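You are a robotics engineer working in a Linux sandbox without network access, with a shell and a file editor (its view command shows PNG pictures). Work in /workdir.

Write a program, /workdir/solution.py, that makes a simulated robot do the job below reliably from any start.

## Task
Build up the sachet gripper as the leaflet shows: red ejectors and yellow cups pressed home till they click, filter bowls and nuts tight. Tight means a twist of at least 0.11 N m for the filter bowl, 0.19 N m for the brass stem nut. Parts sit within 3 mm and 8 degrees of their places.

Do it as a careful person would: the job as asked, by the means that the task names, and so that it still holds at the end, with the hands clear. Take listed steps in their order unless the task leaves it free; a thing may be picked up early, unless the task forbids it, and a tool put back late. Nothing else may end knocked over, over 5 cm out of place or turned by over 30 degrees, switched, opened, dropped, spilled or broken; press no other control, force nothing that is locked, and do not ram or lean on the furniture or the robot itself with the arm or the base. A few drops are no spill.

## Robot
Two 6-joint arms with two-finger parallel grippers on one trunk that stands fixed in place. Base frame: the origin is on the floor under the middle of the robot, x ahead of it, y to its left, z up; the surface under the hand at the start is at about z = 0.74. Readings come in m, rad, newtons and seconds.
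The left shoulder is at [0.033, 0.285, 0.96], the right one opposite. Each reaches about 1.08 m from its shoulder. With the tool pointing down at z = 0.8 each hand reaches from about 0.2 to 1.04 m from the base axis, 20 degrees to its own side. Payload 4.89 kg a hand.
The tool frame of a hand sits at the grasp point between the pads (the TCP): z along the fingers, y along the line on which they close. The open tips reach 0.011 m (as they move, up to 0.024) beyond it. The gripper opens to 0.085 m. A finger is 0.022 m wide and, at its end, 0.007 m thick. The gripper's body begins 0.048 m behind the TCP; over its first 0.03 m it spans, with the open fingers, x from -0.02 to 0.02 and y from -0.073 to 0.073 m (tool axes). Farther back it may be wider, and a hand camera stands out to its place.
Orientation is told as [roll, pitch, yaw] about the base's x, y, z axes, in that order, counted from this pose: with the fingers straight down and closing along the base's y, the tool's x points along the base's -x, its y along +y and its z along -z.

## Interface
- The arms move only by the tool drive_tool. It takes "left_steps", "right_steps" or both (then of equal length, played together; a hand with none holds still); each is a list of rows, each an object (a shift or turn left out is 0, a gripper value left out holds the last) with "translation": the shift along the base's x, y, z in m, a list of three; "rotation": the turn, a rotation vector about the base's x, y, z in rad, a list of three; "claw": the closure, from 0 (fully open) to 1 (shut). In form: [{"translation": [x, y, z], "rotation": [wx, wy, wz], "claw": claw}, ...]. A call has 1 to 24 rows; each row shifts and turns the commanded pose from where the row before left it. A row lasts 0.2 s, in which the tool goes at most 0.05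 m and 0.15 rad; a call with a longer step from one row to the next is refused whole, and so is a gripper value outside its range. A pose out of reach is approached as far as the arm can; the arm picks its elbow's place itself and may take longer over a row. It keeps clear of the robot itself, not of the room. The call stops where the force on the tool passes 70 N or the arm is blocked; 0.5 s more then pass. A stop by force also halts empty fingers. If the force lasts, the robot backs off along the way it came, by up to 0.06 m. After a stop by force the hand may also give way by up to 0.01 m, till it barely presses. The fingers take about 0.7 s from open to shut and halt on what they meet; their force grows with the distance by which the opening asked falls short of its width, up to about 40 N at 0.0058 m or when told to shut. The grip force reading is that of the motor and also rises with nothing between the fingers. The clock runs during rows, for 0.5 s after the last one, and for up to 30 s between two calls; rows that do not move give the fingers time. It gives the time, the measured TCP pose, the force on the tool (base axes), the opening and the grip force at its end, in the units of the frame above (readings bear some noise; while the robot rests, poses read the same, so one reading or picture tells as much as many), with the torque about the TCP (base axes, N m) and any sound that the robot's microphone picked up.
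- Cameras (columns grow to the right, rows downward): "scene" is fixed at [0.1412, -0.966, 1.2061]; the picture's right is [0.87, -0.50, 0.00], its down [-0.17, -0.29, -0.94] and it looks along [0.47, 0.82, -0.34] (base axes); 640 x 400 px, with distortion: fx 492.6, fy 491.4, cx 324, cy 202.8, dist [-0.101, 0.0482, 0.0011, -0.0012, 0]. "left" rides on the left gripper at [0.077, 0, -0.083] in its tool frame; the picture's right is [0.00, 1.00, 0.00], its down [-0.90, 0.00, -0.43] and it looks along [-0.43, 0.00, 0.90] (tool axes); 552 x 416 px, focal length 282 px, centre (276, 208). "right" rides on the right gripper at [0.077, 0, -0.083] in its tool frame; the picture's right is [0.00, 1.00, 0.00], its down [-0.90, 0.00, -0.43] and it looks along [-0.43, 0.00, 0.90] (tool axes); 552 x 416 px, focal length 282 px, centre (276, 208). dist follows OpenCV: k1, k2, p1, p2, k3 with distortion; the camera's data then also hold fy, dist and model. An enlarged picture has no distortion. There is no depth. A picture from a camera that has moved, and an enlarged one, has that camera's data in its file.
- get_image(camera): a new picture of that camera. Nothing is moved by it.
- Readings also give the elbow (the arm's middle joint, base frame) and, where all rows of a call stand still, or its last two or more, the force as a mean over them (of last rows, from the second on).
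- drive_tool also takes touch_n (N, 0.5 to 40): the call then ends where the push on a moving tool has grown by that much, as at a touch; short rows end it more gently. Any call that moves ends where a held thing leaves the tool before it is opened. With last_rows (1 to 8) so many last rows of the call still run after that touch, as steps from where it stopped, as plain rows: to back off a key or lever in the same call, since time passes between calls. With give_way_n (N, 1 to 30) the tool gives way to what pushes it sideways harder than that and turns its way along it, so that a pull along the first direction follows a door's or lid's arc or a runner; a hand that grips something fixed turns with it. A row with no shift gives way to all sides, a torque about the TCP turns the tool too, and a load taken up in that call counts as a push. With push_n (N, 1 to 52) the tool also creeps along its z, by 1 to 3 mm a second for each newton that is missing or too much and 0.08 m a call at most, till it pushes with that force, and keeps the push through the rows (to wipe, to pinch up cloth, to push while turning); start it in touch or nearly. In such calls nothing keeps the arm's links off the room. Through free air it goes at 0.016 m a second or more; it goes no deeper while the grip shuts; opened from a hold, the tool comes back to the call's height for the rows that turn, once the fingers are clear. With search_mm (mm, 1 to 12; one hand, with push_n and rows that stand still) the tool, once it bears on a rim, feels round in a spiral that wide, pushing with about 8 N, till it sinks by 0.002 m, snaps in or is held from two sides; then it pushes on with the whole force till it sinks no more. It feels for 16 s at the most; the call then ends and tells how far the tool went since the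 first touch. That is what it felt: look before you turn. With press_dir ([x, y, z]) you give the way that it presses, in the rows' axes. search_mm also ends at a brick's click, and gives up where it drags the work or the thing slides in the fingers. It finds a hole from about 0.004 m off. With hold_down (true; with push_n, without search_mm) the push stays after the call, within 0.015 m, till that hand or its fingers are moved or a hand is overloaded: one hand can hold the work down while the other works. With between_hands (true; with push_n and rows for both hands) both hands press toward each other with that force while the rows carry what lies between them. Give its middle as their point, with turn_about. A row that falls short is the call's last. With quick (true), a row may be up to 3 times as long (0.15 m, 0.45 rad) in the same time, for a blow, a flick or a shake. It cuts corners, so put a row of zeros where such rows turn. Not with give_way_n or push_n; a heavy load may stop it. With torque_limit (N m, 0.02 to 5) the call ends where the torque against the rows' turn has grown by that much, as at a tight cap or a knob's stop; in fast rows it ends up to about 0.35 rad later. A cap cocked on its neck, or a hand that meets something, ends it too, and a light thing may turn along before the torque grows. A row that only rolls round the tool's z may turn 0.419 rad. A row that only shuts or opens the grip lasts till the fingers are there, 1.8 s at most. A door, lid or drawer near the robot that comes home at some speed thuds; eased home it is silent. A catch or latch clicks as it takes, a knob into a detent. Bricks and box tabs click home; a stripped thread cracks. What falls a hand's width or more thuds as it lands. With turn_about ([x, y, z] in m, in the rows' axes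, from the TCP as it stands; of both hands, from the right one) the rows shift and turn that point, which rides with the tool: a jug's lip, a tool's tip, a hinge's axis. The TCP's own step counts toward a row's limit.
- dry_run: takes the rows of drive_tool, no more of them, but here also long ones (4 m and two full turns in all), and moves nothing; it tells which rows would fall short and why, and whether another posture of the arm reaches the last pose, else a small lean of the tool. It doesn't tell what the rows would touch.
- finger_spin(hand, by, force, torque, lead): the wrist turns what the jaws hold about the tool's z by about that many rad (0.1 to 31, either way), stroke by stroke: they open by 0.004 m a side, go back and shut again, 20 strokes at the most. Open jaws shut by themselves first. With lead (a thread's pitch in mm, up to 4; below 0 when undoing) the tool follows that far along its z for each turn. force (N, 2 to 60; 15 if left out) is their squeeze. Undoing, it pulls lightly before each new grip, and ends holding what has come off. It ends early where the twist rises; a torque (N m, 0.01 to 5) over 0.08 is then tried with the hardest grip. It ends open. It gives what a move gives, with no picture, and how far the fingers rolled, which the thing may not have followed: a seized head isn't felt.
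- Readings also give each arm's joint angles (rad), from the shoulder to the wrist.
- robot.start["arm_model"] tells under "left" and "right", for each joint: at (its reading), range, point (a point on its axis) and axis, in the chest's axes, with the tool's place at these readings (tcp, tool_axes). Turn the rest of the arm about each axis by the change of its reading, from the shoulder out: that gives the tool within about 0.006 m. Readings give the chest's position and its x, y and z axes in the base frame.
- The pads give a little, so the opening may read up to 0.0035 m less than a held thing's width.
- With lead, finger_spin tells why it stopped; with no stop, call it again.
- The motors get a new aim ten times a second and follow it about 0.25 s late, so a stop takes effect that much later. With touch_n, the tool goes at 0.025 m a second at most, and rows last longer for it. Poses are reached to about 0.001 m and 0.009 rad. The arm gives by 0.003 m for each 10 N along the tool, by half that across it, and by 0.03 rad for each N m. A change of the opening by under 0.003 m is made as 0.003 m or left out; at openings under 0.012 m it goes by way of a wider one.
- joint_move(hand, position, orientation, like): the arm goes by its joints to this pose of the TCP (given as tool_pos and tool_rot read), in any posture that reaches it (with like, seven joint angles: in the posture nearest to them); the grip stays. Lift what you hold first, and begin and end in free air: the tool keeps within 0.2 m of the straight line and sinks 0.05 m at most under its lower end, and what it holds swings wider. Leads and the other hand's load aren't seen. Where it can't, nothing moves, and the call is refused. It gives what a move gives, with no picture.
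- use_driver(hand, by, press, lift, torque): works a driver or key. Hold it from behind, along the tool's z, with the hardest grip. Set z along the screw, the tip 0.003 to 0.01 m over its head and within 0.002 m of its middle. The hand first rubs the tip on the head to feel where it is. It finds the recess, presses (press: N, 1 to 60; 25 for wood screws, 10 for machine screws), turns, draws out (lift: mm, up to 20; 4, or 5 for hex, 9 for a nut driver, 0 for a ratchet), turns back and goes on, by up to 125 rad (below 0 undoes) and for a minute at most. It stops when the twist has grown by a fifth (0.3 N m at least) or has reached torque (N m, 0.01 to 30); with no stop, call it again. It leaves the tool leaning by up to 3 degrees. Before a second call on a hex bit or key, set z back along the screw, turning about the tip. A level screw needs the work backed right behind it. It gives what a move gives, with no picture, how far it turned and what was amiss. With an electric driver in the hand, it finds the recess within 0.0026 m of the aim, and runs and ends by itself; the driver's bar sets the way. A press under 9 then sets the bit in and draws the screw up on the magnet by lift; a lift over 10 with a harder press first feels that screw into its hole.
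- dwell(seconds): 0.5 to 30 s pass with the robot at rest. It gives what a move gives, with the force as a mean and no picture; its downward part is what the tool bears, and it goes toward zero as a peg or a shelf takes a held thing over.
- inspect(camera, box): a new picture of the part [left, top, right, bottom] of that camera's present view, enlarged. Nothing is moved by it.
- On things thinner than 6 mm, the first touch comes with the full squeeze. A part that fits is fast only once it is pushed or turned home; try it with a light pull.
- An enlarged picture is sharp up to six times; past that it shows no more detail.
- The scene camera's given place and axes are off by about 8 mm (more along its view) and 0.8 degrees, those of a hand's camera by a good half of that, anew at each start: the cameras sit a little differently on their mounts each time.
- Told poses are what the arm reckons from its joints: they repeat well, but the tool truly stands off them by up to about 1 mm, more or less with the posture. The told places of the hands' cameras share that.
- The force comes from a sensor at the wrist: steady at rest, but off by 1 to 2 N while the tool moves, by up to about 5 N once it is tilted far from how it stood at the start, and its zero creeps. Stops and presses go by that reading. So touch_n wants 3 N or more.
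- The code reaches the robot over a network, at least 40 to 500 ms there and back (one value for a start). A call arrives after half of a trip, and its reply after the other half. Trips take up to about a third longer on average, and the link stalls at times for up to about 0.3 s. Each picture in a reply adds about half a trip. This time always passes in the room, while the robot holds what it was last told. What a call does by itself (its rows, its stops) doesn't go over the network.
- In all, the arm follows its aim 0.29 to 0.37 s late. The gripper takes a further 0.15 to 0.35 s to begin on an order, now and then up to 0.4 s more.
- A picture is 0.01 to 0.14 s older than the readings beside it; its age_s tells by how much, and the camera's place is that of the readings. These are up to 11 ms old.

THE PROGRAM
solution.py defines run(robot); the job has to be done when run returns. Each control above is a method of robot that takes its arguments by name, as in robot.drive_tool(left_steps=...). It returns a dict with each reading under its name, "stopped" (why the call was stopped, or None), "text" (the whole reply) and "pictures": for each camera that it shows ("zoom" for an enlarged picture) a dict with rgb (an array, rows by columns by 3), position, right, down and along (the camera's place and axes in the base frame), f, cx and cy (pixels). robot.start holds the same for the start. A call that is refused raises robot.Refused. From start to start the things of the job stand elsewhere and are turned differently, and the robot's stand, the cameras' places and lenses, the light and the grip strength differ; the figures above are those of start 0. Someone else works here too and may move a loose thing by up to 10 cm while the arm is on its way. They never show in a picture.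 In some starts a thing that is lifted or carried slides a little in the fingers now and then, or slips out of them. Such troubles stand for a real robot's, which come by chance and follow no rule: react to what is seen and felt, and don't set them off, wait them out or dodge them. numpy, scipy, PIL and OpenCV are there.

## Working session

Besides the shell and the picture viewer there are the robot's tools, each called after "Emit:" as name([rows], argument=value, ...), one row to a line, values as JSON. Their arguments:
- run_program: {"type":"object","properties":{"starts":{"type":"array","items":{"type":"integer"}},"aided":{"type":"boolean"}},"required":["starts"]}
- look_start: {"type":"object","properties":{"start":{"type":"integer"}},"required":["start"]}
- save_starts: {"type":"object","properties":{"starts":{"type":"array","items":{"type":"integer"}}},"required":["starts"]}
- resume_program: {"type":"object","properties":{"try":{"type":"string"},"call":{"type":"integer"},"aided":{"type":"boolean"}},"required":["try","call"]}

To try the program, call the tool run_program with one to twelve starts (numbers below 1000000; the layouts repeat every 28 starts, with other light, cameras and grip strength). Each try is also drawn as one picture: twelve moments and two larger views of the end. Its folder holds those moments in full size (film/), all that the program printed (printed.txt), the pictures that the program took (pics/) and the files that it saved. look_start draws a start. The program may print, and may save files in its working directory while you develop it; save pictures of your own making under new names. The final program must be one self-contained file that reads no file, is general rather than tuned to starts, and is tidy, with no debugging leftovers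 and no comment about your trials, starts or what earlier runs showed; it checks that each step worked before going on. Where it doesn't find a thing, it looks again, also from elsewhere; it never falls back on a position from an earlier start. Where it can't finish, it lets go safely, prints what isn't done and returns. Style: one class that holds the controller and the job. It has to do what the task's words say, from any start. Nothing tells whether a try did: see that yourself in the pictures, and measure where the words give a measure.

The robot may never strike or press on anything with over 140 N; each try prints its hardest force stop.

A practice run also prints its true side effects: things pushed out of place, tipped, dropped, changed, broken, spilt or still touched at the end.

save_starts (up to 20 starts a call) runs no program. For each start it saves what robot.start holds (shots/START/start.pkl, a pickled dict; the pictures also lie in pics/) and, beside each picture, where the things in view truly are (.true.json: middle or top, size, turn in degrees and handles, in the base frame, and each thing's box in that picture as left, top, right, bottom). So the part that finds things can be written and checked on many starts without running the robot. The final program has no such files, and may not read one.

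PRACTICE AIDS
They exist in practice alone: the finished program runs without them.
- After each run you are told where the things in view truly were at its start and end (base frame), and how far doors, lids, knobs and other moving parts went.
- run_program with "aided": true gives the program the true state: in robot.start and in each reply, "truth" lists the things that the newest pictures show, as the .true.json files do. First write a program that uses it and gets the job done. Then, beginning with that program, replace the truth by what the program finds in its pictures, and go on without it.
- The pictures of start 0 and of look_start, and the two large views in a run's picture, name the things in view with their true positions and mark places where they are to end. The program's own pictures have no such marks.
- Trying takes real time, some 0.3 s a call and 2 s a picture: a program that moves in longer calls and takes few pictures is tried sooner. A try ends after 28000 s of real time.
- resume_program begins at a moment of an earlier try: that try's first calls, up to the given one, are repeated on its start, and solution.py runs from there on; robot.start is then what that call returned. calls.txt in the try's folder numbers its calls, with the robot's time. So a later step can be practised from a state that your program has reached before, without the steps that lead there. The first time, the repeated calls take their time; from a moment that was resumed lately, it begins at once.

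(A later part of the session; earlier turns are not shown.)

```bash
cd /workdir; sed -n 561,1100p solution.py
```

```text
    def solve_mount(self, hand, views, sites):
        """Finds how the camera sits on the hand, and the block, from views all round it."""
        spread = np.r_[[0.006] * 3, [0.015] * 3, 0.002, [9.0] * 3, [0.0003] * 12]

        def misses(unknown):
            # Light shifts each mark a little, alike in all views: the last 12 unknowns.
            marks = MARKS + np.c_[unknown[10:].reshape(6, 2), np.zeros(6)]
            points = self.on_block(unknown[7:10], marks)
            return np.concatenate([
                (self.project(view, points[list(found)], unknown[:7]) - list(found.values()))
                .ravel() * self.pixel_size(view, points[2]) for view, found in marked]) / 0.0003

        def cost(unknown, robust):
            miss = misses(unknown)
            return np.r_[np.sign(miss) * np.sqrt(np.log1p(miss ** 2)) if robust else miss,
                         unknown / spread]

        unknown = np.r_[self.mount[hand], np.mean(sites, 0), np.zeros(12)]
        for _ in range(2):
            marked = [(view, self.landmarks(view, site)) for view, site in zip(views, sites)]
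            marked = [(view, found) for view, found in marked if len(found) >= 3]
            if len(marked) < 4:
                return False
            for robust in (False, True):
                unknown = least_squares(cost, unknown, x_scale=0.01, args=(robust,)).x
            self.mount[hand], sites = unknown[:7], [unknown[7:10]] * len(views)
        self.sites[hand] = unknown[7:10]
        return np.median(np.abs(misses(unknown))) < 2

    def calibrate(self, hand, views):
        """Photographs the block from several heights and sides; views are wide ones to add."""
        seen = [(view, self.spot_block(view)) for view in views if view.hand == hand]
        seen = [(view, site) for view, site in seen if site is not None]
        rounds = (((0.0, 0.07, 0.0), (0.0, 0.0, 1.4), (0.0, 0.02, 2.7), (0.0, 0.0, -1.4),
                   (0.0, 0.02, -2.7), (-0.05, 0.0, 0.0), (0.05, 0.0, 0.0)),
                  ((0.0, 0.06, -2.0), (0.03, 0.04, -0.7), (-0.03, 0.04, 0.7), (0.0, 0.06, 2.0)))
        for poses in rounds:
            for aside, height, roll in poses:
                site = self.site(hand)
                point = self.within_reach(
                    hand, self.on_block(site, [ROW / 2, aside, HOVER - DECK + height]))
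                self.travel(hand, point, gap=OPEN)
                self.roll(hand, self.heading(hand, point) + roll - self.yaw(hand), 0.41)
                view = self.close_up(hand, self.on_block(
                    site, list(product((-0.014, 0.056), (-0.097, 0.097), (0, 0.01)))))
                found = self.spot_block(view)
                seen.append((view, site if found is None else found))
            if self.solve_mount(hand, *zip(*seen)):
                return
        raise self.GiveUp(f"the {hand} camera does not show the block clearly")


    # ----------------------------------------------------------- standing parts

    def outlines(self, view, things, grow=0.002):
        size = self.pixel_size(view, np.r_[view.tcp[:2], DECK])
        return self.silhouette(view, map(self.body, things), int(np.ceil(grow / size)))

    def hidden(self, view, level=BENCH):
        """Where something may stand between the camera and a part on that level."""
        return self.fingers(view, 2) | self.outlines(view, [
            thing for thing in self.fixtures(view.hand)
            if thing.foot[2] + thing.kind.height > level + 0.008])

    @staticmethod
    def cell(points):
        """Where points lie on the map of the bench, as pixels."""
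        return (np.asarray(points)[..., :2] - CELLS[0, 0]) / CELL

    def map_bench(self, view):
        """Marks where the bench shows: greenish in shade too, unlike all that lies on it."""
        self.colours(view)
        bench = ((view.green > 1.03) & (view.vivid < 0.35) & (view.bright > 0.12)
                 & (view.bright < 1.3) & ~self.hidden(view) & ~self.fingers(view, 10))
        points = np.dstack([CELLS, np.full(self.bare.shape, BENCH + 0.008)])
        self.bare |= self.sample(np.float32(bench), self.project(view, points)) > 0.99

    def in_work_area(self, hand, points):
        """On the bench, before the leaflet, and short of the other kit to the right."""
        _, labels, stats, _ = cv2.connectedComponentsWithStats(np.uint8(self.bare))
        cells = cv2.findNonZero(np.uint8(labels == stats[1:, 4].argmax() + 1))
        bench = cv2.fillConvexPoly(np.zeros(labels.shape, np.float32), cv2.convexHull(cells), 1)
        inside = self.sample(bench, self.cell(points)) > 0.5
        if len(self.leaflet):
            inside &= points[..., 0] < np.interp(points[..., 1], *self.leaflet.T[::-1], 9, 9)
        return inside & (points[..., 1] > self.site(hand)[1] - 0.55)

    def measure(self, view, part, hidden, span=0.004):
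        """Fits a part's outline near its place; says also how well the part fills it."""
        kind = part.kind
        pose, score, shapes = self.sliding(part), self.score(view, kind), self.shapes(kind)
        slack = [0.01, 0.01, 0.1] if kind is PLATE else [0.01, 0.01]
        shift, quality = self.fit(view, score, shapes, pose, slack, hidden, span)
        foot, axes = pose(shift)
        solid = shapes[0][0] @ axes.T + foot
        pixel = self.pixel_size(view, foot)
        inner = self.silhouette(view, [solid])
        near, far = (self.silhouette(view, [solid], int(d / pixel) + k)
                     for d, k in ((0.001, 1), (0.003, 3)))
        area = cv2.contourArea(cv2.convexHull(self.project(view, solid).astype(np.float32)))
        within, ring = score[inner & ~hidden] > 0.35, far & ~near & ~hidden
        return SimpleNamespace(
            kind=kind, foot=foot, axes=axes, quality=quality, pixel=pixel, mask=near,
            shift=np.linalg.norm(shift[:2]), shown=min(within.size / max(area, 1), 1),
            cover=within.sum() / max(within.size, 1),
            spill=np.sum(score[ring] > 0.45) / max(ring.sum(), 1),
            free=np.sum(view.bench[ring]) / max(ring.sum(), 1))

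    def plate_guess(self, view, mask):
        """Centre line of the green patch; along it, the shift at which the holes agree."""
        points = self.on_level(view, np.argwhere(mask)[:, ::-1], BENCH + PLATE_REST + PLATE.height)
        middle = points.mean(0)
        way = np.linalg.eigh(np.cov(points.T))[1][:, 2]
        axes = self.turn(np.arctan2(way[1], way[0]))
        along, across, _ = ((points - middle) @ axes).T
        shift = min(np.arange(-0.1, 0.1, 0.001), key=lambda s: (
            np.mean(np.abs(along - s) > PLATE.length)
            + 10 * np.mean(np.hypot(self.wrap(along - s, PITCH), across) < 0.004)))
        return self.thing(PLATE, middle + axes @ [shift, 0, -PLATE.height], axes)

    def detect(self, view, kind, hidden, allowed):
        """The parts of one kind that stand on the bench in this picture."""
        score, layer = self.score(view, kind), kind.layers[0]
        mask = (score > (0.6 if kind is FILTER else 0.45)) & ~hidden & allowed
        found = []
        count, labels, stats, middles = cv2.connectedComponentsWithStats(np.uint8(mask))
        for label in range(1, count):
            pixel = self.pixel_size(view, self.on_level(view, middles[label], BENCH + kind.height))
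            disc = np.pi * (kind.radius / pixel) ** 2
            blob = labels == label if 0.3 * disc < stats[label, 4] < 20 * disc else None
            for _ in range(3):
                if blob is None or blob.sum() < (2 if kind is PLATE else 0.3) * disc:
                    break
                if kind is PLATE:
                    guesses = [self.plate_guess(view, blob)]
                else:
                    filled = cv2.GaussianBlur(score * blob, (0, 0), 0.8 * kind.radius / pixel)
                    peak = np.unravel_index(filled.argmax(), filled.shape)[::-1]
                    guesses = [self.thing(kind, self.on_level(view, peak, BENCH + up) - up * UP)
                               for up in ((layer.low + kind.height) / 2, kind.height)]
                seen = max((self.measure(view, guess, hidden, 0.006) for guess in guesses),
                           key=lambda seen: seen.quality + seen.cover)
                blob = blob & ~seen.mask
                seen.sure = (seen.quality * seen.shown * min(seen.cover / 0.7, 1)
                             * (1 - seen.spill) * min(seen.free / 0.5, 1))
                if (seen.sure > 0.45 and seen.cover > 0.3 and seen.spill < 0.35
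                        and self.in_work_area(view.hand, seen.foot[None])[0]
                        and all(np.linalg.norm(seen.foot - other.foot) > 1.8 * kind.radius
                                for other in found)):
                    found.append(seen)
        return found

    def is_gone(self, view, part):
        """Whether the part's place is in plain view and lacks its colour."""
        spot = self.silhouette(view, [self.shapes(part.kind)[0][0] @ part.axes.T + part.foot], 2)
        return (spot.any() and not spot[[0, -1]].any() and not spot[:, [0, -1]].any()
                and np.mean(self.hidden(view, self.body(part)[:, 2].min())[spot]) < 0.1
                and np.mean(self.score(view, part.kind)[spot] > 0.4) < 0.04)

    def note(self, view, first=False):
        """Brings the loose parts up to date with a wide picture.

        After the first look round, a part that is new or has moved is in doubt.
        """
        self.map_bench(view)
        hidden = self.hidden(view)
        self.loose = [part for part in self.loose if not self.is_gone(view, part)]
        allowed = (self.in_work_area(view.hand, self.ground(view, BENCH + 0.02))
                   & ~self.outlines(view, [part for part in self.loose if part.examined]))
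        for kind in (PLATE, BOWL, EJECTOR, SLEEVE, CUP, NUT, FILTER):
            known = [part for part in self.parts(kind) if not part.examined]
            for seen in self.detect(view, kind, hidden, allowed):
                allowed &= ~seen.mask
                apart = [np.linalg.norm((part.foot - seen.foot)[:2]) for part in known]
                if min(apart, default=9) < (1 if kind is PLATE else 0.015):
                    part = known.pop(np.argmin(apart))
                else:
                    part = self.thing(kind, seen.foot)
                    self.loose.append(part)
                part.doubt |= not first and min(apart, default=9) > 0.008
                worth = seen.sure ** 2 / seen.pixel
                if worth > 0.5 * part.worth:
                    part.foot, part.axes, part.sure, part.worth = (
                        seen.foot, seen.axes, seen.sure, worth)
                if kind is not PLATE and not part.doubt:
                    self.bare |= np.linalg.norm(CELLS - part.foot[:2], axis=-1) < kind.radius + 0.01

    def parts(self, kind):
        """The loose parts of a kind, the surest first."""
        return sorted((part for part in self.loose if part.kind is kind),
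                      key=lambda part: (part.doubt, -part.sure))

    def forget(self, part):
        self.loose = [other for other in self.loose if other is not part]

    def find_leaflet(self, views):
        """Finds the line on which the leaflet stands behind the block."""
        foot = {}
        for view in map(self.colours, views):
            ground = self.ground(view)
            offset = self.in_block(self.site(view.hand), ground)
            paper = ((view.bright > 1.2) & (view.vivid < 0.2) & ~self.hidden(view)
                     & (offset[..., 0] > 0.1) & (np.abs(offset[..., 1]) < 0.35))
            _, labels, stats, _ = cv2.connectedComponentsWithStats(np.uint8(paper))
            for label in np.flatnonzero(stats[1:, 4] > 400) + 1:
                x, y, _ = ground[labels == label].T
                for strip in np.unique(np.round(y / 0.01)) if np.ptp(y) > 0.09 else ():
                    nearest = x[np.round(y / 0.01) == strip].min()
                    foot[strip * 0.01] = min(nearest, foot.get(strip * 0.01, 9))
        if len(foot) > 8:
            y, x = np.array(sorted(foot.items())).T
            slope, level = max(((s, c) for s in np.arange(-0.3, 0.3, 0.02) for c in x - s * y),
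                               key=lambda line: np.sum(np.abs(x - np.polyval(line, y)) < 0.005))
            on = y[np.abs(x - slope * y - level) < 0.008]
            y = np.arange(on.min() - 0.005, on.max() + 0.01, 0.005)
            self.leaflet = np.c_[slope * y + level, y]

    def survey(self):
        """Finds the block, trues both cameras on it, and lists what is on the bench."""
        views = [self.view(hand, self.robot.start["pictures"][hand]) for hand in SIDE]
        for hand, spots in (("left", ((0.72, 0.24), (0.38, 0.24))),
                            ("right", ((0.38, -0.36), (0.72, -0.36), (0.58, -0.1)))):
            for spot in spots:
                self.travel(hand, [*spot, 1.07], 0.0, gap=OPEN)
                views.append(self.photograph(hand))
        self.balance(views)
        further = product((0.45, 0.68), (-0.25, 0.0))
        seen = [self.spot_block(view) for view in views]
        while all(site is None for site in seen):
            spot = next(further, None)
            if spot is None:
                raise self.GiveUp("the block was not found")
            self.travel("right", [*spot, 1.0], 0.0)
            seen.append(self.spot_block(self.photograph("right")))
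        self.sites["right"] = next(site for site in reversed(seen) if site is not None)
        for hand in ("right", "left"):
            self.calibrate(hand, views)
        self.find_leaflet(views)
        self.bare |= self.block_distance("right", CELLS) < 0.008
        for view in views:
            self.map_bench(view)
        for view in views:
            self.note(view, first=True)
        for kind in STEPS:
            for part in self.parts(kind)[len(self.missing(kind)):]:
                part.doubt = True

    # ------------------------------------------------------------- fallen parts

    def evidence(self, view, colour):
        """What each pixel says for (above 0) or against an unknown part of that colour.

        Gives two pictures: for a part that is lower than the deck, and for one above it.
        """
        block, *things = self.fixtures(view.hand) + [p for p in self.loose if not p.doubt]
        cover = self.outlines(view, [block], 0.001)
        gain = np.clip(self.paint(view, colour), 0, 1) - 0.4
        for low in (True, False):
            group = [thing for thing in things if (self.middle(thing)[2] < DECK - 0.01) == low]
            alike = [thing for thing in group if thing.kind in (PEDESTAL, FLANGE) and colour in (
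                "blue", "clear") or any(layer.colour == colour for layer in thing.kind.layers)]
            shown = ~cover if low else True
            gain[self.outlines(view, group, 0.001) & shown & (gain < 0)] = 0
            gain[self.outlines(view, alike) & shown] = 0
        plain = ~self.fingers(view, 4) & self.in_work_area(view.hand, self.ground(view))
< truncated lines 267-277 >
...xel in zip(stats[1:, 4], middles[1:]):
            point = self.on_level(view, pixel, DECK + kind.radius)
            if self.block_distance(view.hand, point) > 0.005:
                point = self.on_level(view, pixel, BENCH + kind.radius)
            share = count * self.pixel_size(view, point) ** 2 / full
            if 0.12 < share < 2.5:
                found.append(self.thing(kind, point - UP * kind.height / 2, doubt=True))
                found[-1].sure = min(share, 1 / share)
        return found

    def look_round(self, hand, part):
        """Close pictures of a part's place from three sides; by the block, from outside."""
        point = self.middle(part)
        local = self.in_block(self.site(hand), point)
        if point[2] < DECK and self.block_distance(hand, point) < 0.035:
            outside = np.abs(local) - [BLOCK.radius, BLOCK.length]
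            inward = -np.sign(local) * np.exp(outside / 0.01)
            ways = [(self.site(hand)[2] + np.arctan2(inward[1], inward[0]) + roll, 0.12)
                    for roll in (-1.0, 0.0, 1.0)]
        else:
            ways = [(self.heading(hand, point) + roll, 0.06) for roll in (-2.0, 0.0, 2.0)]
        middle = self.heading(hand, point)
        ways = sorted((middle + self.wrap(yaw - middle), back) for yaw, back in ways)
        views = []
        for yaw, back in ways if self.yaw(hand) < middle else ways[::-1]:
            spot = np.r_[point[:2], HOVER + 0.03] - back * self.turn(yaw)[:, 0]
            self.travel(hand, self.within_reach(hand, spot), yaw, gap=OPEN)
            views.append(self.close_up(hand, self.prism(0.055 + part.kind.length, -0.02, 0.03)
                                       + point))
        return views

    def agreement(self, views, gains, kind, centre, axes, grow=0.0):
        """The evidence within a part's layers, and how much of it there is either way.

        centre is that of the first layer.
        """
        main, last = kind.layers[0], kind.layers[-1]
        foot = centre - axes[:, 2] * (main.low + main.high) / 2
        solids = [self.prism(radius + grow, low - grow * (low == 0),
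                             high + grow * (high == kind.height), kind.length) @ axes.T + foot
                  for _, radius, low, high in kind.layers]
        sums = np.zeros(2)
        for view, layers in zip(views, gains):
            outlines = [self.project(view, solid) for solid in solids]
            frame = view.rgb.shape[1::-1]
            x, y = corner = np.clip(np.min(outlines, (0, 1)), 0, frame).astype(int)
            right, bottom = np.clip(np.max(outlines, (0, 1)) + 2, corner, frame).astype(int)
            labels = np.zeros((bottom - y + 1, right - x + 1), np.uint8)
            nearer = (self.camera(view)[0] - centre) @ axes[:, 2] * (last.low - main.low) > 0
            for number in range(len(solids))[::1 if nearer and last.colour != "clear" else -1]:
                hull = cv2.convexHull(np.int32(np.clip(outlines[number] - corner, -2e3, 2e3) * 16))
                cv2.fillConvexPoly(labels, hull, number + 1, shift=4)
            for number, gain in enumerate(layers, 1):
                values = gain[int(centre[2] > DECK)][y:bottom, x:right][labels[:-1, :-1] == number]
                sums += values.sum(), np.abs(values).sum()
        return sums

    def likeliest_spot(self, views, gains, part):
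        """The point near a part's place at which its main colour shows in all pictures."""
        kind, point = part.kind, self.middle(part)
        size = max(kind.radius, kind.length / 3)
        span = np.arange(-1, 1, size / (0.15 + 1.5 * kind.length)) * (0.05 + kind.length / 2)
        points = np.array(list(product(point[0] + span, point[1] + span,
                                       np.arange(BENCH + 0.004, DECK + 0.1, 0.004))))
        votes = 0
        for view, layers in zip(views, gains):
            blur = 0.6 * size / self.pixel_size(view, point)
            low, high = (self.sample(cv2.GaussianBlur(np.maximum(gain, 0), (0, 0), blur),
                                     self.project(view, points)) for gain in layers[0])
            votes += np.sqrt(np.nan_to_num(np.where(points[:, 2] > DECK, high, low)))
        return points[np.argmax(votes)]

    def settle(self, views, gains, kind, pose, freedom, step, rounds=150):
        """Improves a pose by the numbered freedoms: shifts, then turns, on the base's axes."""
        def changed(parameters):
            change = np.zeros(6)
            change[list(freedom)] = step * parameters
            turn = cv2.Rodrigues(change[3:] / max(kind.length, 0.015))[0]
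            return pose[0] + change[:3], turn @ pose[1]

        simplex = np.eye(len(freedom) + 1, len(freedom), -1)
        best = minimize(lambda p: -self.agreement(views, gains, kind, *changed(p))[0], simplex[0],
                        method="Nelder-Mead",
                        options={"initial_simplex": simplex, "maxfev": rounds, "xatol": 0.02})
        return -best.fun, changed(best.x)

    def shows_collar(self, views, centre):
        """Whether a nut's upper face has the step of its collar."""
        radii, angles = np.meshgrid(np.arange(0.0072, 0.0108, 0.0003), np.arange(48) * np.pi / 24)
        spokes = np.dstack([radii * np.cos(angles), radii * np.sin(angles), 0 * radii + 0.006])
        steps = []
        for view in views:
            pixels = self.project(view, spokes + centre)
            brass = self.sample(cv2.blur(self.paint(view, "brass"), (5, 5)), pixels) > 0.3
            shades = self.sample(np.log(view.rgb.mean(-1) + 5), pixels)
            steps += list(np.ptp(shades[brass.all(1)], 1))
        return len(steps) > 10 and np.median(steps) > 0.11

    def resting_poses(self, kind, centre, axes):
        """Poses near that one with the part square, on a known level or not, and their freedoms."""
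        lift = (kind.layers[0].low + kind.layers[0].high) / 2
        levels = [BENCH, DECK] + [DECK + PLATE.seat + PLATE.height] * ((PLATE, 0) in self.done)
        rises = {0: lift}
        if kind is PLATE:
            levels = [BENCH, BENCH + PLATE_REST]
        else:
            rises.update({np.pi / 2: kind.radius, -np.pi / 2: kind.radius,
                          np.pi: kind.height - lift})
        for pitch, rise in rises.items():
            square = self.turn(np.arctan2(*axes[1::-1, 0 if kind is PLATE else 2]), pitch)
            level = min(levels, key=lambda level: abs(level + rise - centre[2]))
            yield (np.r_[centre[:2], level + rise], square), (0, 1, 5)
            yield (centre, square), (0, 1, 2, 5)

    def locate(self, views, part):
        """The foot and axes that agree best with several pictures; None if no such part shows.

        A pose with fewer freedoms is preferred where it does nearly as well.
        """
        kind, main = part.kind, part.kind.layers[0]
        gains = [[self.evidence(view, layer.colour) for layer in kind.layers] for view in views]
        size = max(kind.radius, kind.length / 3)
        if kind is PLATE:
            seeds = [self.turn(yaw) for yaw in np.arange(8) * np.pi / 8]
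        else:
            seeds = [self.turn(0, 0), self.turn(0, np.pi)] + [
                self.turn(yaw, np.pi / 2) for yaw in np.arange(8) * np.pi / 4]
        spot = self.likeliest_spot(views, gains, part)
        fits = [self.settle(views, gains, kind, (spot, axes), range(6), size / 2)
                for axes in seeds]
        for keep, step in ((4, 0.3), (3, -0.15), (2, 0.08)):
            fits = [self.settle(views, gains, kind, pose, range(6), step * size, 250)
                    for _, pose in sorted(fits, key=lambda fit: -fit[0])[:keep]]
        total, free = max(fits, key=lambda fit: fit[0])
        leeway = 0.015 if kind is PLATE else 0.07 if kind in (BOWL, NUT, CUP) else 0.03
        fits = [(total * (1 - leeway), free)]
        for pose, freedom in self.resting_poses(kind, *free):
            total, pose = self.settle(views, gains, kind, pose, freedom, 0.002)
            fits.append((total * (1 - leeway / 2 * (2 in freedom)), pose))
        centre, axes = max(fits, key=lambda fit: fit[0])[1]
        if kind is NUT and abs(axes[2, 2]) > 0.7:
            sense = -1 if self.shows_collar(views, centre) else 1
            centre, axes = max(fits, key=lambda fit: fit[0] * (sense * fit[1][1][2, 2] > 0.7))[1]
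        inside = self.agreement(views, gains, kind, centre, axes)
        around = self.agreement(views, gains, kind, centre, axes, 0.003 + kind.length / 20) - inside
        seen = inside[0] * self.pixel_size(views[1], centre) ** 2 / (np.pi * kind.radius ** 2)
        filled, spilt = (total / max(weight, 1) for total, weight in (inside, around))
        if len(kind.layers) == 1 and axes[2, 2] < 0:    # both ends are alike
            axes = axes * [1, -1, -1]
        foot = centre - axes[:, 2] * (main.low + main.high) / 2
        if (seen < 0.25 or filled < 0.4 or filled - spilt < 1.2
                or self.is_glare(views[0].hand, self.thing(kind, foot, axes))):
            return None
        return foot, axes

    def is_glare(self, hand, part):
        """Glare on the deck looks like a filter element that is partly sunk into the block."""
        points = self.body(part)
        return part.kind is FILTER and np.any((self.block_distance(hand, points) == 0)
                                              & (np.abs(points[:, 2] - DECK + 0.011) < 0.008))

    def examine(self, part):
        """Settles whether a part in doubt is there, and how it lies."""
        point = self.middle(part)
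        hand = self.nearer_hand(point)
        self.forget(part)
        for _ in range(2):
            pose = self.locate(self.look_round(hand, part), part)
            if pose is None:
                return False
            part.foot, part.axes = pose
            if np.linalg.norm(self.middle(part) - point) < 0.03:
                break
        part.doubt, part.examined, part.sure = False, True, 1.0
        self.loose.append(part)
        return True

    # ------------------------------------------------------------ room to grasp

    @staticmethod
    @lru_cache
    def surface(kind):
        """Points all over a kind of thing, about its foot."""
        half = np.array([kind.length or kind.radius, kind.radius, kind.height / 2])
        grid = np.array(list(product(*(np.linspace(-1, 1, 2 * int(size / 0.006) + 3)
                                       for size in half))))
        grid = grid[np.abs(grid).max(1) == 1]
        if not kind.length:
            grid[:, :2] *= (np.abs(grid[:, :2]).max(1) / (np.hypot(*grid.T[:2]) + 1e-9))[:, None]
        return (grid + UP) * half

    def shell(self, *things):
        return np.vstack([np.zeros((0, 3))] + [self.surface(thing.kind) @ thing.axes.T + thing.foot
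                                               for thing in things])

    def floor(self, part):
        """The level under which the fingers must not reach for a part."""
        return BENCH if part.kind is PLATE else max(self.body(part)[:, 2].min(), BENCH)

    def obstacles(self, hand, part):
        """Points round a part: on what is known to be there, and on what may be."""
        block, *things = self.fixtures(hand) + [other for other in self.loose if other is not part]
        known = np.vstack([self.shell(*(thing for thing in things if not thing.doubt))] + [
            np.insert(self.leaflet + [0.3 * rise, 0], 2, BENCH + rise, 1)
            for rise in np.arange(0, 0.22, 0.01)])
        unknown = np.vstack([self.shell(*(thing for thing in things if thing.doubt)),
                             np.insert(CELLS[::2, ::2][~self.bare[::2, ::2]], 2, BENCH + 0.015, 1)])
        rim = ConvexHull(self.body(part)[:, :2]).equations
        known, unknown = (points[(points[:, :2] @ rim[:, :2].T + rim[:, 2]).max(1) > margin]
                          for points, margin in ((known, 0.001), (unknown, 0.005)))
        return [points[(np.linalg.norm(points - part.foot, axis=1) < 0.35)
                       & (points[:, 2] > self.floor(part) + 0.001)]
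                for points in (np.vstack([known, self.shell(block)]), unknown)]

    @staticmethod
    def clearance(points, tips, axes, gap):
        """The least distance from the points to the hand, as it comes in along its own z."""
        half = gap / 2
        boxes = np.array([  # x from, x to, y to either side, from this far behind the tips on
            (-PAD, PAD, half + 0.009, 0.0), (-PAD, PAD, half + 0.016, 0.015),
            (-0.014, 0.014, half + 0.033, 0.034), (-0.02, 0.02, half + 0.02, 0.038),
            (-0.02, 0.02, 0.073, 0.06), (-0.039, 0.039, 0.045, 0.09), (0.04, 0.105, 0.02, 0.087),
            (-0.065, 0.065, 0.065, 0.17)])
        local = (points[points[:, 2] > tips[2] - PAD * abs(axes[2, 0]) - 0.004] - tips) @ axes
        x, y, z = local[(np.abs(local - [0.02, 0, -0.2]) < [0.1, 0.088, 0.215]).all(1)].T[..., None]
        out = np.stack([np.maximum(boxes[:, 0] - x, x - boxes[:, 1]), np.abs(y) - boxes[:, 2],
                        boxes[:, 3] + z])
        apart = np.where((out > 0).any(0), np.linalg.norm(np.maximum(out, 0), axis=0), out.max(0))
        return apart.min(initial=1.0)

    def crowding(self, obstacles, tips, axes, gap, wrist):
        """The cost of having little room: high if the hand may brush something, infinite if hit."""
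        known, unknown = (self.clearance(points, tips, axes, gap) for points in obstacles)
        if known < -0.004 or np.sum((obstacles[0] - wrist) ** 2, 1).min(initial=1) < 0.075 ** 2:
            return np.inf
        return 15 * (known < 0) + sum(
            weight * (150 * max(0.012 - room, 0) + 1500 * max(0.004 - room, 0))
            for weight, room in ((1, known), (0.5, max(unknown, -0.004))))

    def posture(self, hand, points, pitch, yaw):
        """That yaw as the wrist takes it, and the wrist's place, at the first of the points.

        None if the arm cannot hold the tool so at all of them.
        """
        middle = self.heading(hand, points[0], pitch, yaw)
        roll = self.wrap(yaw - middle)
        if abs(roll) > WRIST - 0.6 * pitch ** 2:
            return None
        wrists = [self.wrist(hand, point, pitch, yaw) for point in points]
        return None if any(wrist is None for wrist in wrists) else (middle + roll, wrists[0])

    def serves(self, hand, kind, point):
        """Whether that hand can bring a part down there, pointing straight down."""
        return self.wrist(hand, np.r_[point[:2], CLEAR + kind.grip + self.tip(0)]) is not None

    # ------------------------------------------------------------ ways to grasp

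    def sides(self, part):
        """The ways to close on a part: tool yaws, its tilt as seen from them, where, and a cost.

        The tilt is None for closing on its two ends.
        """
        kind, axis, middle = part.kind, part.axes[:, 2], self.middle(part)
        lengthwise = np.arctan2(*part.axes[1::-1, 0 if kind is PLATE else 2])
```

```bash
cd /workdir; sed -n 1101,1650p solution.py
```

```text
        if kind is not PLATE and abs(axis[2]) > 0.995:
            yield np.arange(36) * np.pi / 18, np.pi * (axis[2] < 0), middle, 0
            return
        for yaw in (lengthwise, lengthwise + np.pi):
            tilt = np.arctan2(axis @ self.turn(yaw)[:, 0], axis[2])
            for shift in (0, 0.02, -0.02, 0.035, -0.035, 0.06, -0.06) if kind is PLATE else (0,):
                yield [yaw], tilt, middle + shift * part.axes[:, 0], 30 * abs(shift)
        if kind is not PLATE and abs(axis[2]) < 0.25:
            yield lengthwise + np.array([0.5, -0.5]) * np.pi, None, middle, 1

    def outcome(self, kind, tilt, pitch):
        """The best rest to which the hand can turn a part: work left, pitch, middle's height."""
        if tilt is None:
            return 8, 0.0, kind.radius
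        rests = [(3, 0, kind.height / 2),
                 (3 if len(kind.layers) == 1 else 13, np.pi, kind.height / 2)]
        rests += [(8, side * np.pi / 2, kind.radius) for side in (1, -1) if kind is not PLATE]
        leans = [(work, pitch + self.wrap(aim - tilt), rise) for work, aim, rise in rests]
        return min(((work, np.clip(lean, *LEAN), rise) for work, lean, rise in leans
                    if LEAN[0] - 0.08 < lean < LEAN[1] + 0.08), default=(np.inf, 0.0, 0.0))

    def holds(self, kind, tilt, pitch, rise):
        """Where the fingertips may be, from the middle of a part that is so high off its floor.

        Gives the cost, the tips in tool axes, and the pitch for putting the part down again,
        which is None if it can be fitted as it is held.
        """
        if pitch == 0 and tilt is not None and abs(tilt) < 0.03:
            yield 0, min(kind.height / 2 - kind.grip, rise - 0.0015) * UP, None
        work, lean, next_rise = self.outcome(kind, tilt, pitch)
        wide = [layer for layer in kind.layers if layer.radius > kind.radius - 0.0006]
        spine = np.arange(wide[-1].low, wide[0].high, 0.0005) - kind.height / 2
        if tilt is None:
            spine, tilt = np.arange(-1, 1, 0.05) * kind.layers[-1].radius, 0
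        across, along = np.outer([-np.sin(tilt - pitch), -np.cos(tilt - pitch)], spine)
        for offset in across.mean() + np.arange(-6, 7) * 0.004:
            deepest = min((height - 0.0015 + offset * np.sin(angle) - PAD * abs(np.sin(angle)))
                          / np.cos(angle) for angle, height in ((pitch, rise), (lean, next_rise)))
            for depth in {min(deepest, along.mean() + cap) for cap in (0.008, 0.001)}:
                contact = 0.0005 * np.sum((np.abs(across - offset) < PAD - 0.001)
                                          & (along < depth - 0.001))
                if contact >= 0.0035:
                    yield (work + 2 * abs(pitch) + 150 * max(0.012 - contact, 0)
                           + 30 * abs(offset - across.mean()), np.array([offset, 0, depth]), lean)

    def plan_grasp(self, hand, part, limit=np.inf):
        """The best way, if any costs less than limit, for that hand to take a part."""
        kind, best = part.kind, None
        obstacles, floor = self.obstacles(hand, part), self.floor(part)
        ways = [(cost + extra, yaws, pitch, centre, offset, lean,
                 2 * kind.radius if tilt is not None else kind.height)
                for yaws, tilt, centre, extra in self.sides(part) for pitch in PITCHES
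                for cost, offset, lean in self.holds(kind, tilt, pitch, centre[2] - floor)]
        for base, yaws, pitch, centre, offset, lean, width in sorted(ways, key=lambda way: way[0]):
            for yaw in yaws if base < limit else ():
                axes = self.turn(yaw, pitch) @ DOWN
                tips = centre + axes @ offset
                tcp = tips - self.tip(width) * axes[:, 2]
                back = (max(0.035, (DECK + PAD - tips[2]) / np.cos(pitch)) if pitch
                        else self.body(part)[:, 2].max() + 0.012 - tips[2])
                ready = tcp - back * axes[:, 2]
                posture = self.posture(hand, (tcp, ready, np.r_[ready[:2], HOVER]), pitch, yaw)
                if posture is None:
                    continue
                yaw, wrist = posture
                sight = centre - 0.04 * self.turn(yaw)[:, 0]
                handicap = (base + 0.15 * abs(yaw - self.yaw(hand))
                            + 1.5 * (centre[2] < DECK and self.block_distance(hand, sight) < 0.012)
                            + 5 * sum(abs(self.wrap(yaw - old.yaw)) + abs(pitch - old.pitch) < 0.5
                                      for old in part.tried))
                for play, extra in ((0.018, 0), (0.009, 0.7), (0.005, 4)):
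                    if handicap + extra >= limit:
                        break
                    gap = width + play
                    cost = handicap + extra + self.crowding(obstacles, tips, axes, gap, wrist)
                    if cost < limit:
                        limit, best = cost, SimpleNamespace(
                            cost=cost, yaw=yaw, pitch=pitch, lean=lean, width=width, gap=gap,
                            offset=tcp - part.foot, ready=ready)
        return best

    def plan_route(self, part, indices, limit=np.inf):
        """For each station: the cost, the hand and the grasp with which the part best begins."""
        routes = {index: (1e3, None, None) for index in indices}
        for hand in sorted(SIDE, key=lambda hand: np.linalg.norm(part.foot - self.pivot[hand])):
            grasp = self.plan_grasp(hand, part, limit)
            for index in indices if grasp else ():
                goal = self.station(hand, part.kind, index).foot
                cost = (grasp.cost + 0.5 * (hand != self.active) + np.linalg.norm(part.foot - goal)
                        + 4 * (grasp.lean is None and not self.serves(hand, part.kind, goal))
                        + 2 * self.misses[hand, part.kind, index])
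                routes[index] = min(routes[index], (cost, hand, grasp), key=lambda route: route[0])
                limit = min(limit, max(route[0] for route in routes.values()))
        return routes

    def choose(self, parts, indices):
        """The next part, station, hand and grasp, such that the rest go as directly as they can.

        What lies on the block is in the way, and goes first.
        """
        routes = [self.plan_route(part, indices) for part in parts]
        order = min(permutations(indices, len(parts)),
                    key=lambda order: sum(route[index][0] for route, index in zip(routes, order)))
        part, index, (_, hand, grasp) = min(
            ((part, index, route[index]) for part, index, route in zip(parts, order, routes)),
            key=lambda way: way[2][0] - 50 * (self.middle(way[0])[2] > DECK))
        return part, index, hand, grasp

    # ------------------------------------------------------------ ways to let go

    def plan_release(self, part, yaw, pitch, obstacles):
        """The cost of leaving the load as that part lies, and the yaw as the wrist takes it."""
        load, axes = self.load, self.turn(yaw, pitch) @ DOWN
        tcp = part.foot - axes @ load.foot
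        posture = self.posture(load.hand, (tcp, np.r_[tcp[:2], load.level]), pitch, yaw)
        if posture is None:
            return np.inf, None
        yaw, wrist = posture
        return 0.15 * abs(yaw - self.yaw(load.hand)) + self.crowding(
            obstacles, tcp + self.tip(load.width) * axes[:, 2], axes, load.width + 0.01, wrist), yaw

    def plan_fitting(self, goal):
        """The tool's yaw for fitting the load there; None if this hand has no way to."""
        obstacles = self.obstacles(self.load.hand, goal)
        yaws = (self.site(self.load.hand)[2] + np.array([0.5, -0.5]) * np.pi if goal.kind is PLATE
                else np.arange(24) * np.pi / 12)
        cost, yaw = min((self.plan_release(goal, yaw, 0.0, obstacles) for yaw in yaws),
                        key=lambda option: option[0])
        return yaw if cost < np.inf else None

    def laid(self, spot, yaw, pitch):
        """The load as it would lie on the bench at that spot, with the tool so turned."""
        axes = self.turn(yaw, pitch) @ DOWN @ self.load.axes
        part = self.thing(self.load.kind, np.zeros(3), axes)
        part.foot = np.r_[spot - self.middle(part)[:2], BENCH - self.body(part)[:, 2].min()]
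        return part

    def free_spots(self, index):
        """Empty places, with their cost, that a hand which serves that station can reach too."""
        hand, kind = self.load.hand, self.load.kind
        takers = [other for other in SIDE
                  if self.serves(other, kind, self.station(other, kind, index).foot)]
        spots = CELLS[::6, ::6][ndimage.binary_erosion(self.bare, iterations=7)[::6, ::6]]
        spots = spots[self.in_work_area(hand, spots) & (self.block_distance(hand, spots) > 0.05)]
        taken = np.vstack([self.shell(*self.fixtures(hand), *self.loose)[:, :2], self.leaflet])
        costs = (np.linalg.norm(spots - self.tcp(hand)[:2], axis=1)
                 + 15 * np.maximum(0.07 + kind.length / 2 - KDTree(taken).query(spots)[0], 0))
        return [(costs[k], spots[k]) for k in np.argsort(costs) if self.serves(hand, kind, spots[k])
                and any(self.serves(other, kind, spots[k]) for other in takers)]

    def plan_rest(self, index, pitch):
        """The load as it best waits on the bench for its next grasp, and the tool's yaw there."""
        best = (np.inf, None, None)
        for tries, (handicap, spot) in enumerate(self.free_spots(index)[:60]):
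            if best[0] < 100 and tries >= 8:
                break
            here = self.thing(BOSS, np.r_[spot, BENCH])
            obstacles = self.obstacles(self.load.hand, here)
            taken = KDTree(np.vstack([*obstacles, np.zeros(3)])[:, :2])
            for quarter in np.arange(16).reshape(4, 4) * np.pi / 8:
                parts = {yaw: self.laid(spot, yaw, pitch) for yaw in quarter}
                cost, yaw, part = min((
                    (*self.plan_release(part, yaw, pitch, obstacles), part)
                    for yaw, part in parts.items()
                    if taken.query(self.shell(part)[:, :2])[0].min() > 0.012),
                    key=lambda option: option[0], default=(np.inf, None, None))
                cost += handicap
                if cost < best[0]:
                    cost += self.plan_route(self.righted(part), [index], best[0] - cost)[index][0]
                    best = min(best, (cost, part, yaw), key=lambda rest: rest[0])
        if best[1] is None:
            raise self.GiveUp("there is no free place on the bench")
        return best[1:]

    def righted(self, part):
        """A part that was put down, as it will come to rest."""
        kind, rise = part.kind, part.axes[2, 2]
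        if rise > 0.9 or rise < -0.9 and len(kind.layers) == 1:
            return self.thing(kind, np.r_[self.middle(part)[:2], BENCH],
                              self.turn(np.arctan2(*part.axes[1::-1, 0])))
        return self.thing(kind, part.foot, part.axes, doubt=True)

    # ------------------------------------------------------- taking and carrying

    def look_at(self, hand, part):
        """Checks a part in a close picture and, if it stands, measures it again."""
        view = self.close_up(hand, self.body(part))
        if self.upright(part) and abs(self.pitch[hand]) < 0.45:
            seen = self.measure(view, part, self.hidden(view, part.foot[2]))
            if seen.quality > 0.5 and seen.cover > 0.3 and seen.shift < 0.005:
                part.foot, part.axes = seen.foot, seen.axes
                return True
        return part.examined and not self.is_gone(view, part)

    def close_on(self, hand, part, grasp):
        """Goes down to a part and shuts the fingers; True if they hold its width."""
        before = part.axes
        if not (self.travel(hand, np.r_[grasp.ready[:2], max(HOVER, grasp.ready[2])],
                            grasp.yaw, grasp.pitch, grasp.gap)
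                and not self.move(hand, grasp.ready, touch_n=8) and self.look_at(hand, part)):
            return False
        aim = part.foot + grasp.offset
        yaw = grasp.yaw + Rotation.from_matrix(part.axes @ before.T).as_rotvec()[2]
        touched = self.move(hand, aim, yaw=yaw, step=0.01, touch_n=6)
        if np.linalg.norm(self.tcp(hand) - aim) > (0.002 if touched else 0.004):
            return False
        if touched:
            self.move(hand, self.tcp(hand) - 0.0015 * self.axes(hand)[:, 2])
        self.drive(hand, [self.claw(0)])
        if abs(self.gap(hand) - grasp.width) < 0.003:
            return True
        self.drive(hand, [self.claw(grasp.gap)])
        return False

    def pick(self, hand, part, grasp):
        """Looks at a part from above and takes it in the fingers; False if that failed."""
        self.travel(hand, self.within_reach(hand, np.r_[part.foot[:2], HOVER + 0.01]), grasp.yaw,
                    gap=OPEN)
        part.worth = 0.0
        self.note(self.photograph(hand))
        part.doubt |= part.worth == 0 and not part.examined
        if part.doubt or not any(other is part for other in self.loose):
            return False
        grasp = self.plan_grasp(hand, part)
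        if grasp is None:
            return False
        if not self.close_on(hand, part, grasp):
            self.withdraw(hand)
            part.doubt = True
            part.tried.append(grasp)
            return False
        self.forget(part)
        at, axes = self.tcp(hand), self.axes(hand)
        foot = (part.foot - at) @ axes - [0, (self.middle(part) - at) @ axes[:, 1], 0]
        swings = np.linalg.norm(self.body(part) - at, axis=1).max()
        hangs = foot[2] if grasp.lean is None else swings
        self.load = SimpleNamespace(hand=hand, kind=part.kind, foot=foot, axes=axes.T @ part.axes,
                                    width=self.gap(hand), lean=grasp.lean, level=CLEAR + hangs,
                                    clicked=False, tare=0.0)
        shift = self.way_out(hand, part)
        if shift.any():
            self.move(hand, at + 0.002 * UP, at + 0.002 * UP + shift, step=0.005, touch_n=10)
        return True

    def lift(self):
        """Raises the load, off the block with no more than a light pull; False if it holds fast."""
        hand = self.load.hand
        gently = {"touch_n": 15} if self.height() > -0.02 else {}
        return not self.move(hand, np.r_[self.tcp(hand)[:2], self.load.level], step=0.03, **gently)

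    def way_out(self, hand, part):
        """The shift that brings a part, and the fingers on it, out from under the block's edge."""
        pads = np.array(list(product((-PAD, PAD), (-1, 1), self.tip(0) - np.array([0, 0.03]))))
        pads[:, 1] *= self.gap(hand) / 2 + 0.008
        points = np.vstack([self.shell(part), pads @ self.axes(hand).T + self.tcp(hand)])
        points = points[points[:, 2] < DECK - 0.005]
        if self.block_distance(hand, points).min(initial=1) > 0.004:
            return np.zeros(3)
        others = KDTree(self.shell(self.fixtures(hand)[1], *self.loose)[:, :2])
        shifts = [length * self.turn(angle)[:, 0] for length in np.arange(0.005, 0.1, 0.005)
                  for angle in np.arange(16) * np.pi / 8]
        return min((shift for shift in shifts
                    if self.block_distance(hand, points + shift).min() > 0.005),
                   key=lambda shift: np.linalg.norm(shift) + 10 * sum(
                       max(0.003 - others.query((points + share * shift)[:, :2])[0].min(), 0)
                       for share in (0.5, 1)), default=np.zeros(3))

    def carried(self):
        """The load's foot."""
        return self.tcp(self.load.hand) + self.axes(self.load.hand) @ self.load.foot

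    def hand_for(self, foot, yaw):
        """The TCP that puts the load's foot there, at the tool's present pitch."""
        return foot - self.turn(yaw, self.pitch[self.load.hand]) @ DOWN @ self.load.foot

    def bring(self, foot, yaw, **options):
        return self.move(self.load.hand, self.hand_for(foot, yaw), yaw=yaw, **options)

    def carry(self, foot, yaw, pitch=0.0):
        """Takes the load to above a place; True if it got there."""
        point = foot - self.turn(yaw, pitch) @ DOWN @ self.load.foot
        return self.travel(self.load.hand, np.r_[point[:2], self.load.level], yaw, pitch)

    def let_go(self):
        load, self.load = self.load, None
        self.drive(load.hand, [self.claw(load.width + 0.01)])
        self.withdraw(load.hand)

    def leave(self, part):
        """Lets go of the load about where that part is, to have a good look at it later."""
        self.let_go()
        part.doubt, part.sure = True, 1.0
        self.loose.append(part)

    def withdraw(self, hand):
        """Backs out from under whatever of the block may be overhead, then rises."""
        at, along = self.tcp(hand), self.axes(hand)[:, 2]
        if self.pitch[hand] and at[2] < DECK + 0.025 and self.block_distance(hand, at) < 0.05:
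            self.move(hand, at + along * (DECK + 0.025 - at[2]) / along[2], step=0.03)
        if at[2] < HOVER:
            self.move(hand, np.r_[self.tcp(hand)[:2], HOVER])

    def set_down(self, index):
        """Puts the load on a free spot of the bench, the better way up, to be taken afresh."""
        load = self.load
        pitch = load.lean or 0.0
        part, yaw = self.plan_rest(index, pitch)
        self.carry(part.foot, yaw, pitch)
        self.bring(part.foot + 0.008 * UP, yaw, touch_n=6)
        self.bring(part.foot - 0.005 * UP, yaw, step=0.002, touch_n=3.5)
        part.foot[:2] = self.carried()[:2]
        self.let_go()
        part = self.righted(part)
        part.sure, part.examined = 1.0, part.kind is PLATE
        self.loose.append(part)

    # ------------------------------------------------------------------ fitting

    def height(self):
        """The load's foot above the deck."""
        return self.carried()[2] - DECK

    def press(self, force, rows, **options):
        self.drive(self.load.hand, [{}] * rows, push_n=force, **options)

    def enter(self, place, yaw):
        """Lowers the load into or onto its counterpart, feeling for the way where it bears."""
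        kind = self.load.kind
        snaps = kind.rest > kind.seat and not kind.lead
        above = np.r_[place[:2], DECK + kind.entry + 0.005]
        if self.bring(above, yaw, touch_n=5):
            return False
        if np.linalg.norm(self.carried()[:2] - place[:2]) > 0.0005:
            self.bring(above, yaw)
        # What stays a little high after feeling round has slid down in the fingers.
        leeways = (-0.001, -0.001, 0.004) if snaps else (0.002, 0.006, 0.006)
        for width, leeway in zip((0, 3, 5), leeways):
            if width:
                self.press(9, 3, search_mm=width)
                place = self.carried()
            self.bring(np.r_[place[:2], DECK + kind.rest - 0.004], yaw, step=0.005, touch_n=4)
            if snaps:
                self.press(12, 6)
            if self.height() < kind.rest + leeway:
                return True
        return False

    def snap_home(self):
        for force in (27, 32, 38):
            if not self.load.clicked:
                self.press(force, 8)
        return self.load.clicked

    def is_tight(self):
        """Turns the load on in small steps till the twist, read at rest, is well over its due."""
        load = self.load
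        for _ in range(16):
            self.drive(load.hand, [{"rotation": [0, 0, -0.035]}, {}, {}])
            if self.twist(load.hand) - load.tare > load.kind.torque + 0.06:
                return True
        return False

    def screw_home(self, place, begun=0.0):
        """Runs the load down its thread in long strokes, then tightens it slowly.

        begun is how far it is down already.  If it jams on the way or never gets tight,
        it is unscrewed again.
        """
        hand, kind = self.load.hand, self.load.kind
        width, grip = 2 * kind.radius, self.tcp(hand)[2] - self.carried()[2]
        free_run = (kind.rest - kind.seat) / kind.lead * 2 * np.pi
        top = self.heading(hand, place) + WRIST

        def stroke(yaw, angle, turned, gap, step=0.41, **options):
            """Grips afresh at that yaw and turns; gives how far, and whether the torque rose."""
            self.roll(hand, yaw - self.yaw(hand), 0.41, [self.claw(width + 0.008)])
            self.load.tare = self.twist(hand)
            level = DECK + kind.rest - kind.lead * np.clip(turned, 0, free_run) / (2 * np.pi)
            square = Rotation.from_matrix(self.turn(yaw) @ DOWN @ self.axes(hand).T)
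            shift = np.r_[place[:2], level + grip] - self.tcp(hand)
            self.drive(hand, [{"translation": shift.tolist(),
                               "rotation": square.as_rotvec().tolist()}, self.claw(gap)])
            stopped = self.roll(hand, -angle, step, **options)
            return turned + yaw - self.yaw(hand), "torque" in (stopped or "")

        turned, tight = max(begun, 0) / kind.lead * 2 * np.pi, False
        for _ in range(int(free_run / (2 * WRIST)) + 5):
            pushing = {"push_n": 4} if turned == 0 else {}
            turned, seated = stroke(top, 2 * WRIST, turned, width - 0.0035,
                                    torque_limit=0.08, **pushing)
            if seated:
                turned, firm = stroke(min(self.yaw(hand) + 2, top), 1.4, turned, 0, 0.06,
                                      torque_limit=kind.torque + 0.12)
                tight = firm and self.is_tight()
                if tight:
                    break
        if tight and turned > free_run - 2 * np.pi:
            return True
        turned = min(turned, free_run)
        for _ in range(int(turned / (2 * WRIST)) + 2):
            turned, _ = stroke(top - 2 * WRIST, -2 * WRIST, turned, 0)
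        return False

    def deliver(self, index):
        """Makes the load fast at its station or, failing that, puts it down for another try."""
        hand, kind = self.load.hand, self.load.kind
        goal = self.station(hand, kind, index)
        yaw = self.plan_fitting(goal) if self.load.lean is None else None
        if yaw is None:
            self.set_down(index)
        elif (self.carry(goal.foot, yaw) and self.enter(goal.foot, yaw)
              and (self.screw_home(goal.foot) if kind.lead
                   else kind.rest == kind.seat or self.snap_home())):
            self.let_go()
            view = self.close_up(hand, self.body(goal))
            seen = self.measure(view, goal, self.fingers(view))
            if seen.cover > 0.35:
                self.done.append((kind, index))
            else:
                self.search(kind, goal.foot)
        else:
            self.misses[hand, kind, index] += 1
            if self.lift():
                self.set_down(index)
            else:
                self.leave(goal)

    # ------------------------------------------------------------------ the job

    def missing(self, kind):
        return [index for index in ((0,) if kind is PLATE else (-1, 0, 1))
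                if (kind, index) not in self.done]

    def viewpoints(self, near):
        """Places and yaws to look from: round a point, under the block's edge, over the bench."""
        site = self.site("right")
        for yaw in () if near is None else (0.0, 2.1, -2.1):
            yield np.r_[near[:2], 1.03], yaw
        sweep = [site[:2] + offset for offset in ((0.1, 0), (0.1, 0.3), (-0.18, 0.3), (-0.18, 0),
                                                  (-0.18, -0.35), (0.1, -0.35))]
        for spot in sweep:
            yield np.r_[spot, 1.05], 0.0
        for x, y in ((0.16, -0.14), (0, -0.25), (-0.18, -0.08), (-0.18, 0.08), (0, 0.25),
                     (0.16, 0.14)):
            yield self.on_block(site, [x, y, HOVER - DECK]), site[2] + np.arctan2(-y / 2, -x)
        for yaw, spot in product((1.57, -1.57), sweep):
            yield np.r_[spot, 1.0], yaw

    def search(self, kind, near=None):
        """Looks round till one more part of that kind is found; False if none is."""
        rejected = [np.zeros(3)]
        for point, yaw in self.viewpoints(near):
            hand = self.nearer_hand(point)
            self.travel(hand, self.within_reach(hand, point), yaw, gap=OPEN)
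            view = self.photograph(hand)
            self.note(view)
            guesses = [part for part in self.parts(kind) if part.doubt] + sorted(
                self.strays(view, kind), key=lambda part: -part.sure)
            for guess in guesses[:3]:
                point = self.middle(guess)
                if np.linalg.norm((rejected - point)[:, :2], axis=1).min() > 0.015:
                    if self.examine(guess):
                        return True
                    rejected.append(point)
        return False

    def landed(self, part):
        """The open station at which a loose part stands, or None."""
        for index in self.missing(part.kind) if self.upright(part) and not part.doubt else ():
            goal = self.station("right", part.kind, index)
            if np.linalg.norm((goal.foot - part.foot)[:2]) < 0.003:
                return index
        return None

    def count_seated(self, kind):
        """Takes a part with no thread that was found right down on its seat as fitted."""
        for part in () if kind.lead else self.parts(kind):
            index = self.landed(part)
            if index is not None and part.foot[2] < DECK + kind.seat + 0.003:
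                self.forget(part)
                self.done.append((kind, index))

    def finish_stuck(self, part):
        """A load that will not lift is screwed home if it has caught on its thread."""
        kind, index = part.kind, self.landed(part)
        if kind.lead and index is not None and self.screw_home(
                self.station(self.load.hand, kind, index).foot, kind.rest - self.height()):
            self.let_go()
            self.done.append((kind, index))
        else:
            self.leave(part)

    def advance(self, kind):
        """One move toward having all parts of that kind fitted."""
        parts = self.parts(kind)[:len(self.missing(kind))]
        if not parts:
            if not (self.search(kind) or self.search(kind)):
                raise self.GiveUp(f"no further {kind.name} was found")
        elif parts[-1].doubt:
            self.examine(next(part for part in parts if part.doubt))
        else:
            part, index, hand, grasp = self.choose(parts, self.missing(kind))
            try:
                if grasp is None:
                    part.doubt = True
                elif self.pick(hand, part, grasp):
                    if self.lift():
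                        self.deliver(index)
                    else:
                        self.finish_stuck(part)
            except self.Dropped:
                near = self.carried()
                self.let_go()
                self.search(kind, near)
        self.count_seated(kind)

    def retire(self):
        """Lowers what is still held till it bears, lets it go, and takes the arm away."""
        if self.load is not None:
            hand, sink = self.load.hand, self.carried()[2] - BENCH
            with suppress(self.Dropped):
                self.move(hand, self.tcp(hand) - sink * UP, touch_n=4)
            self.let_go()
        if self.active is not None:
            self.withdraw(self.active)
            self.park(self.active)

    def run(self):
        try:
            self.survey()
            for kind in STEPS:
                fruitless = 0
                while self.missing(kind):
                    count = len(self.done)
                    self.advance(kind)
                    fruitless = 0 if len(self.done) > count else fruitless + 1
                    if fruitless > 24:
                        raise self.GiveUp(f"a {kind.name} could not be fitted")
        except (self.GiveUp, self.robot.Refused) as reason:
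            print(f"Stopped: {reason}. Not fitted:", ", ".join(
                f"{len(self.missing(kind))} x {kind.name}" for kind in STEPS if self.missing(kind)))
        with suppress(self.robot.Refused):
            self.retire()


def run(robot):
    SachetGripperJob(robot).run()
```

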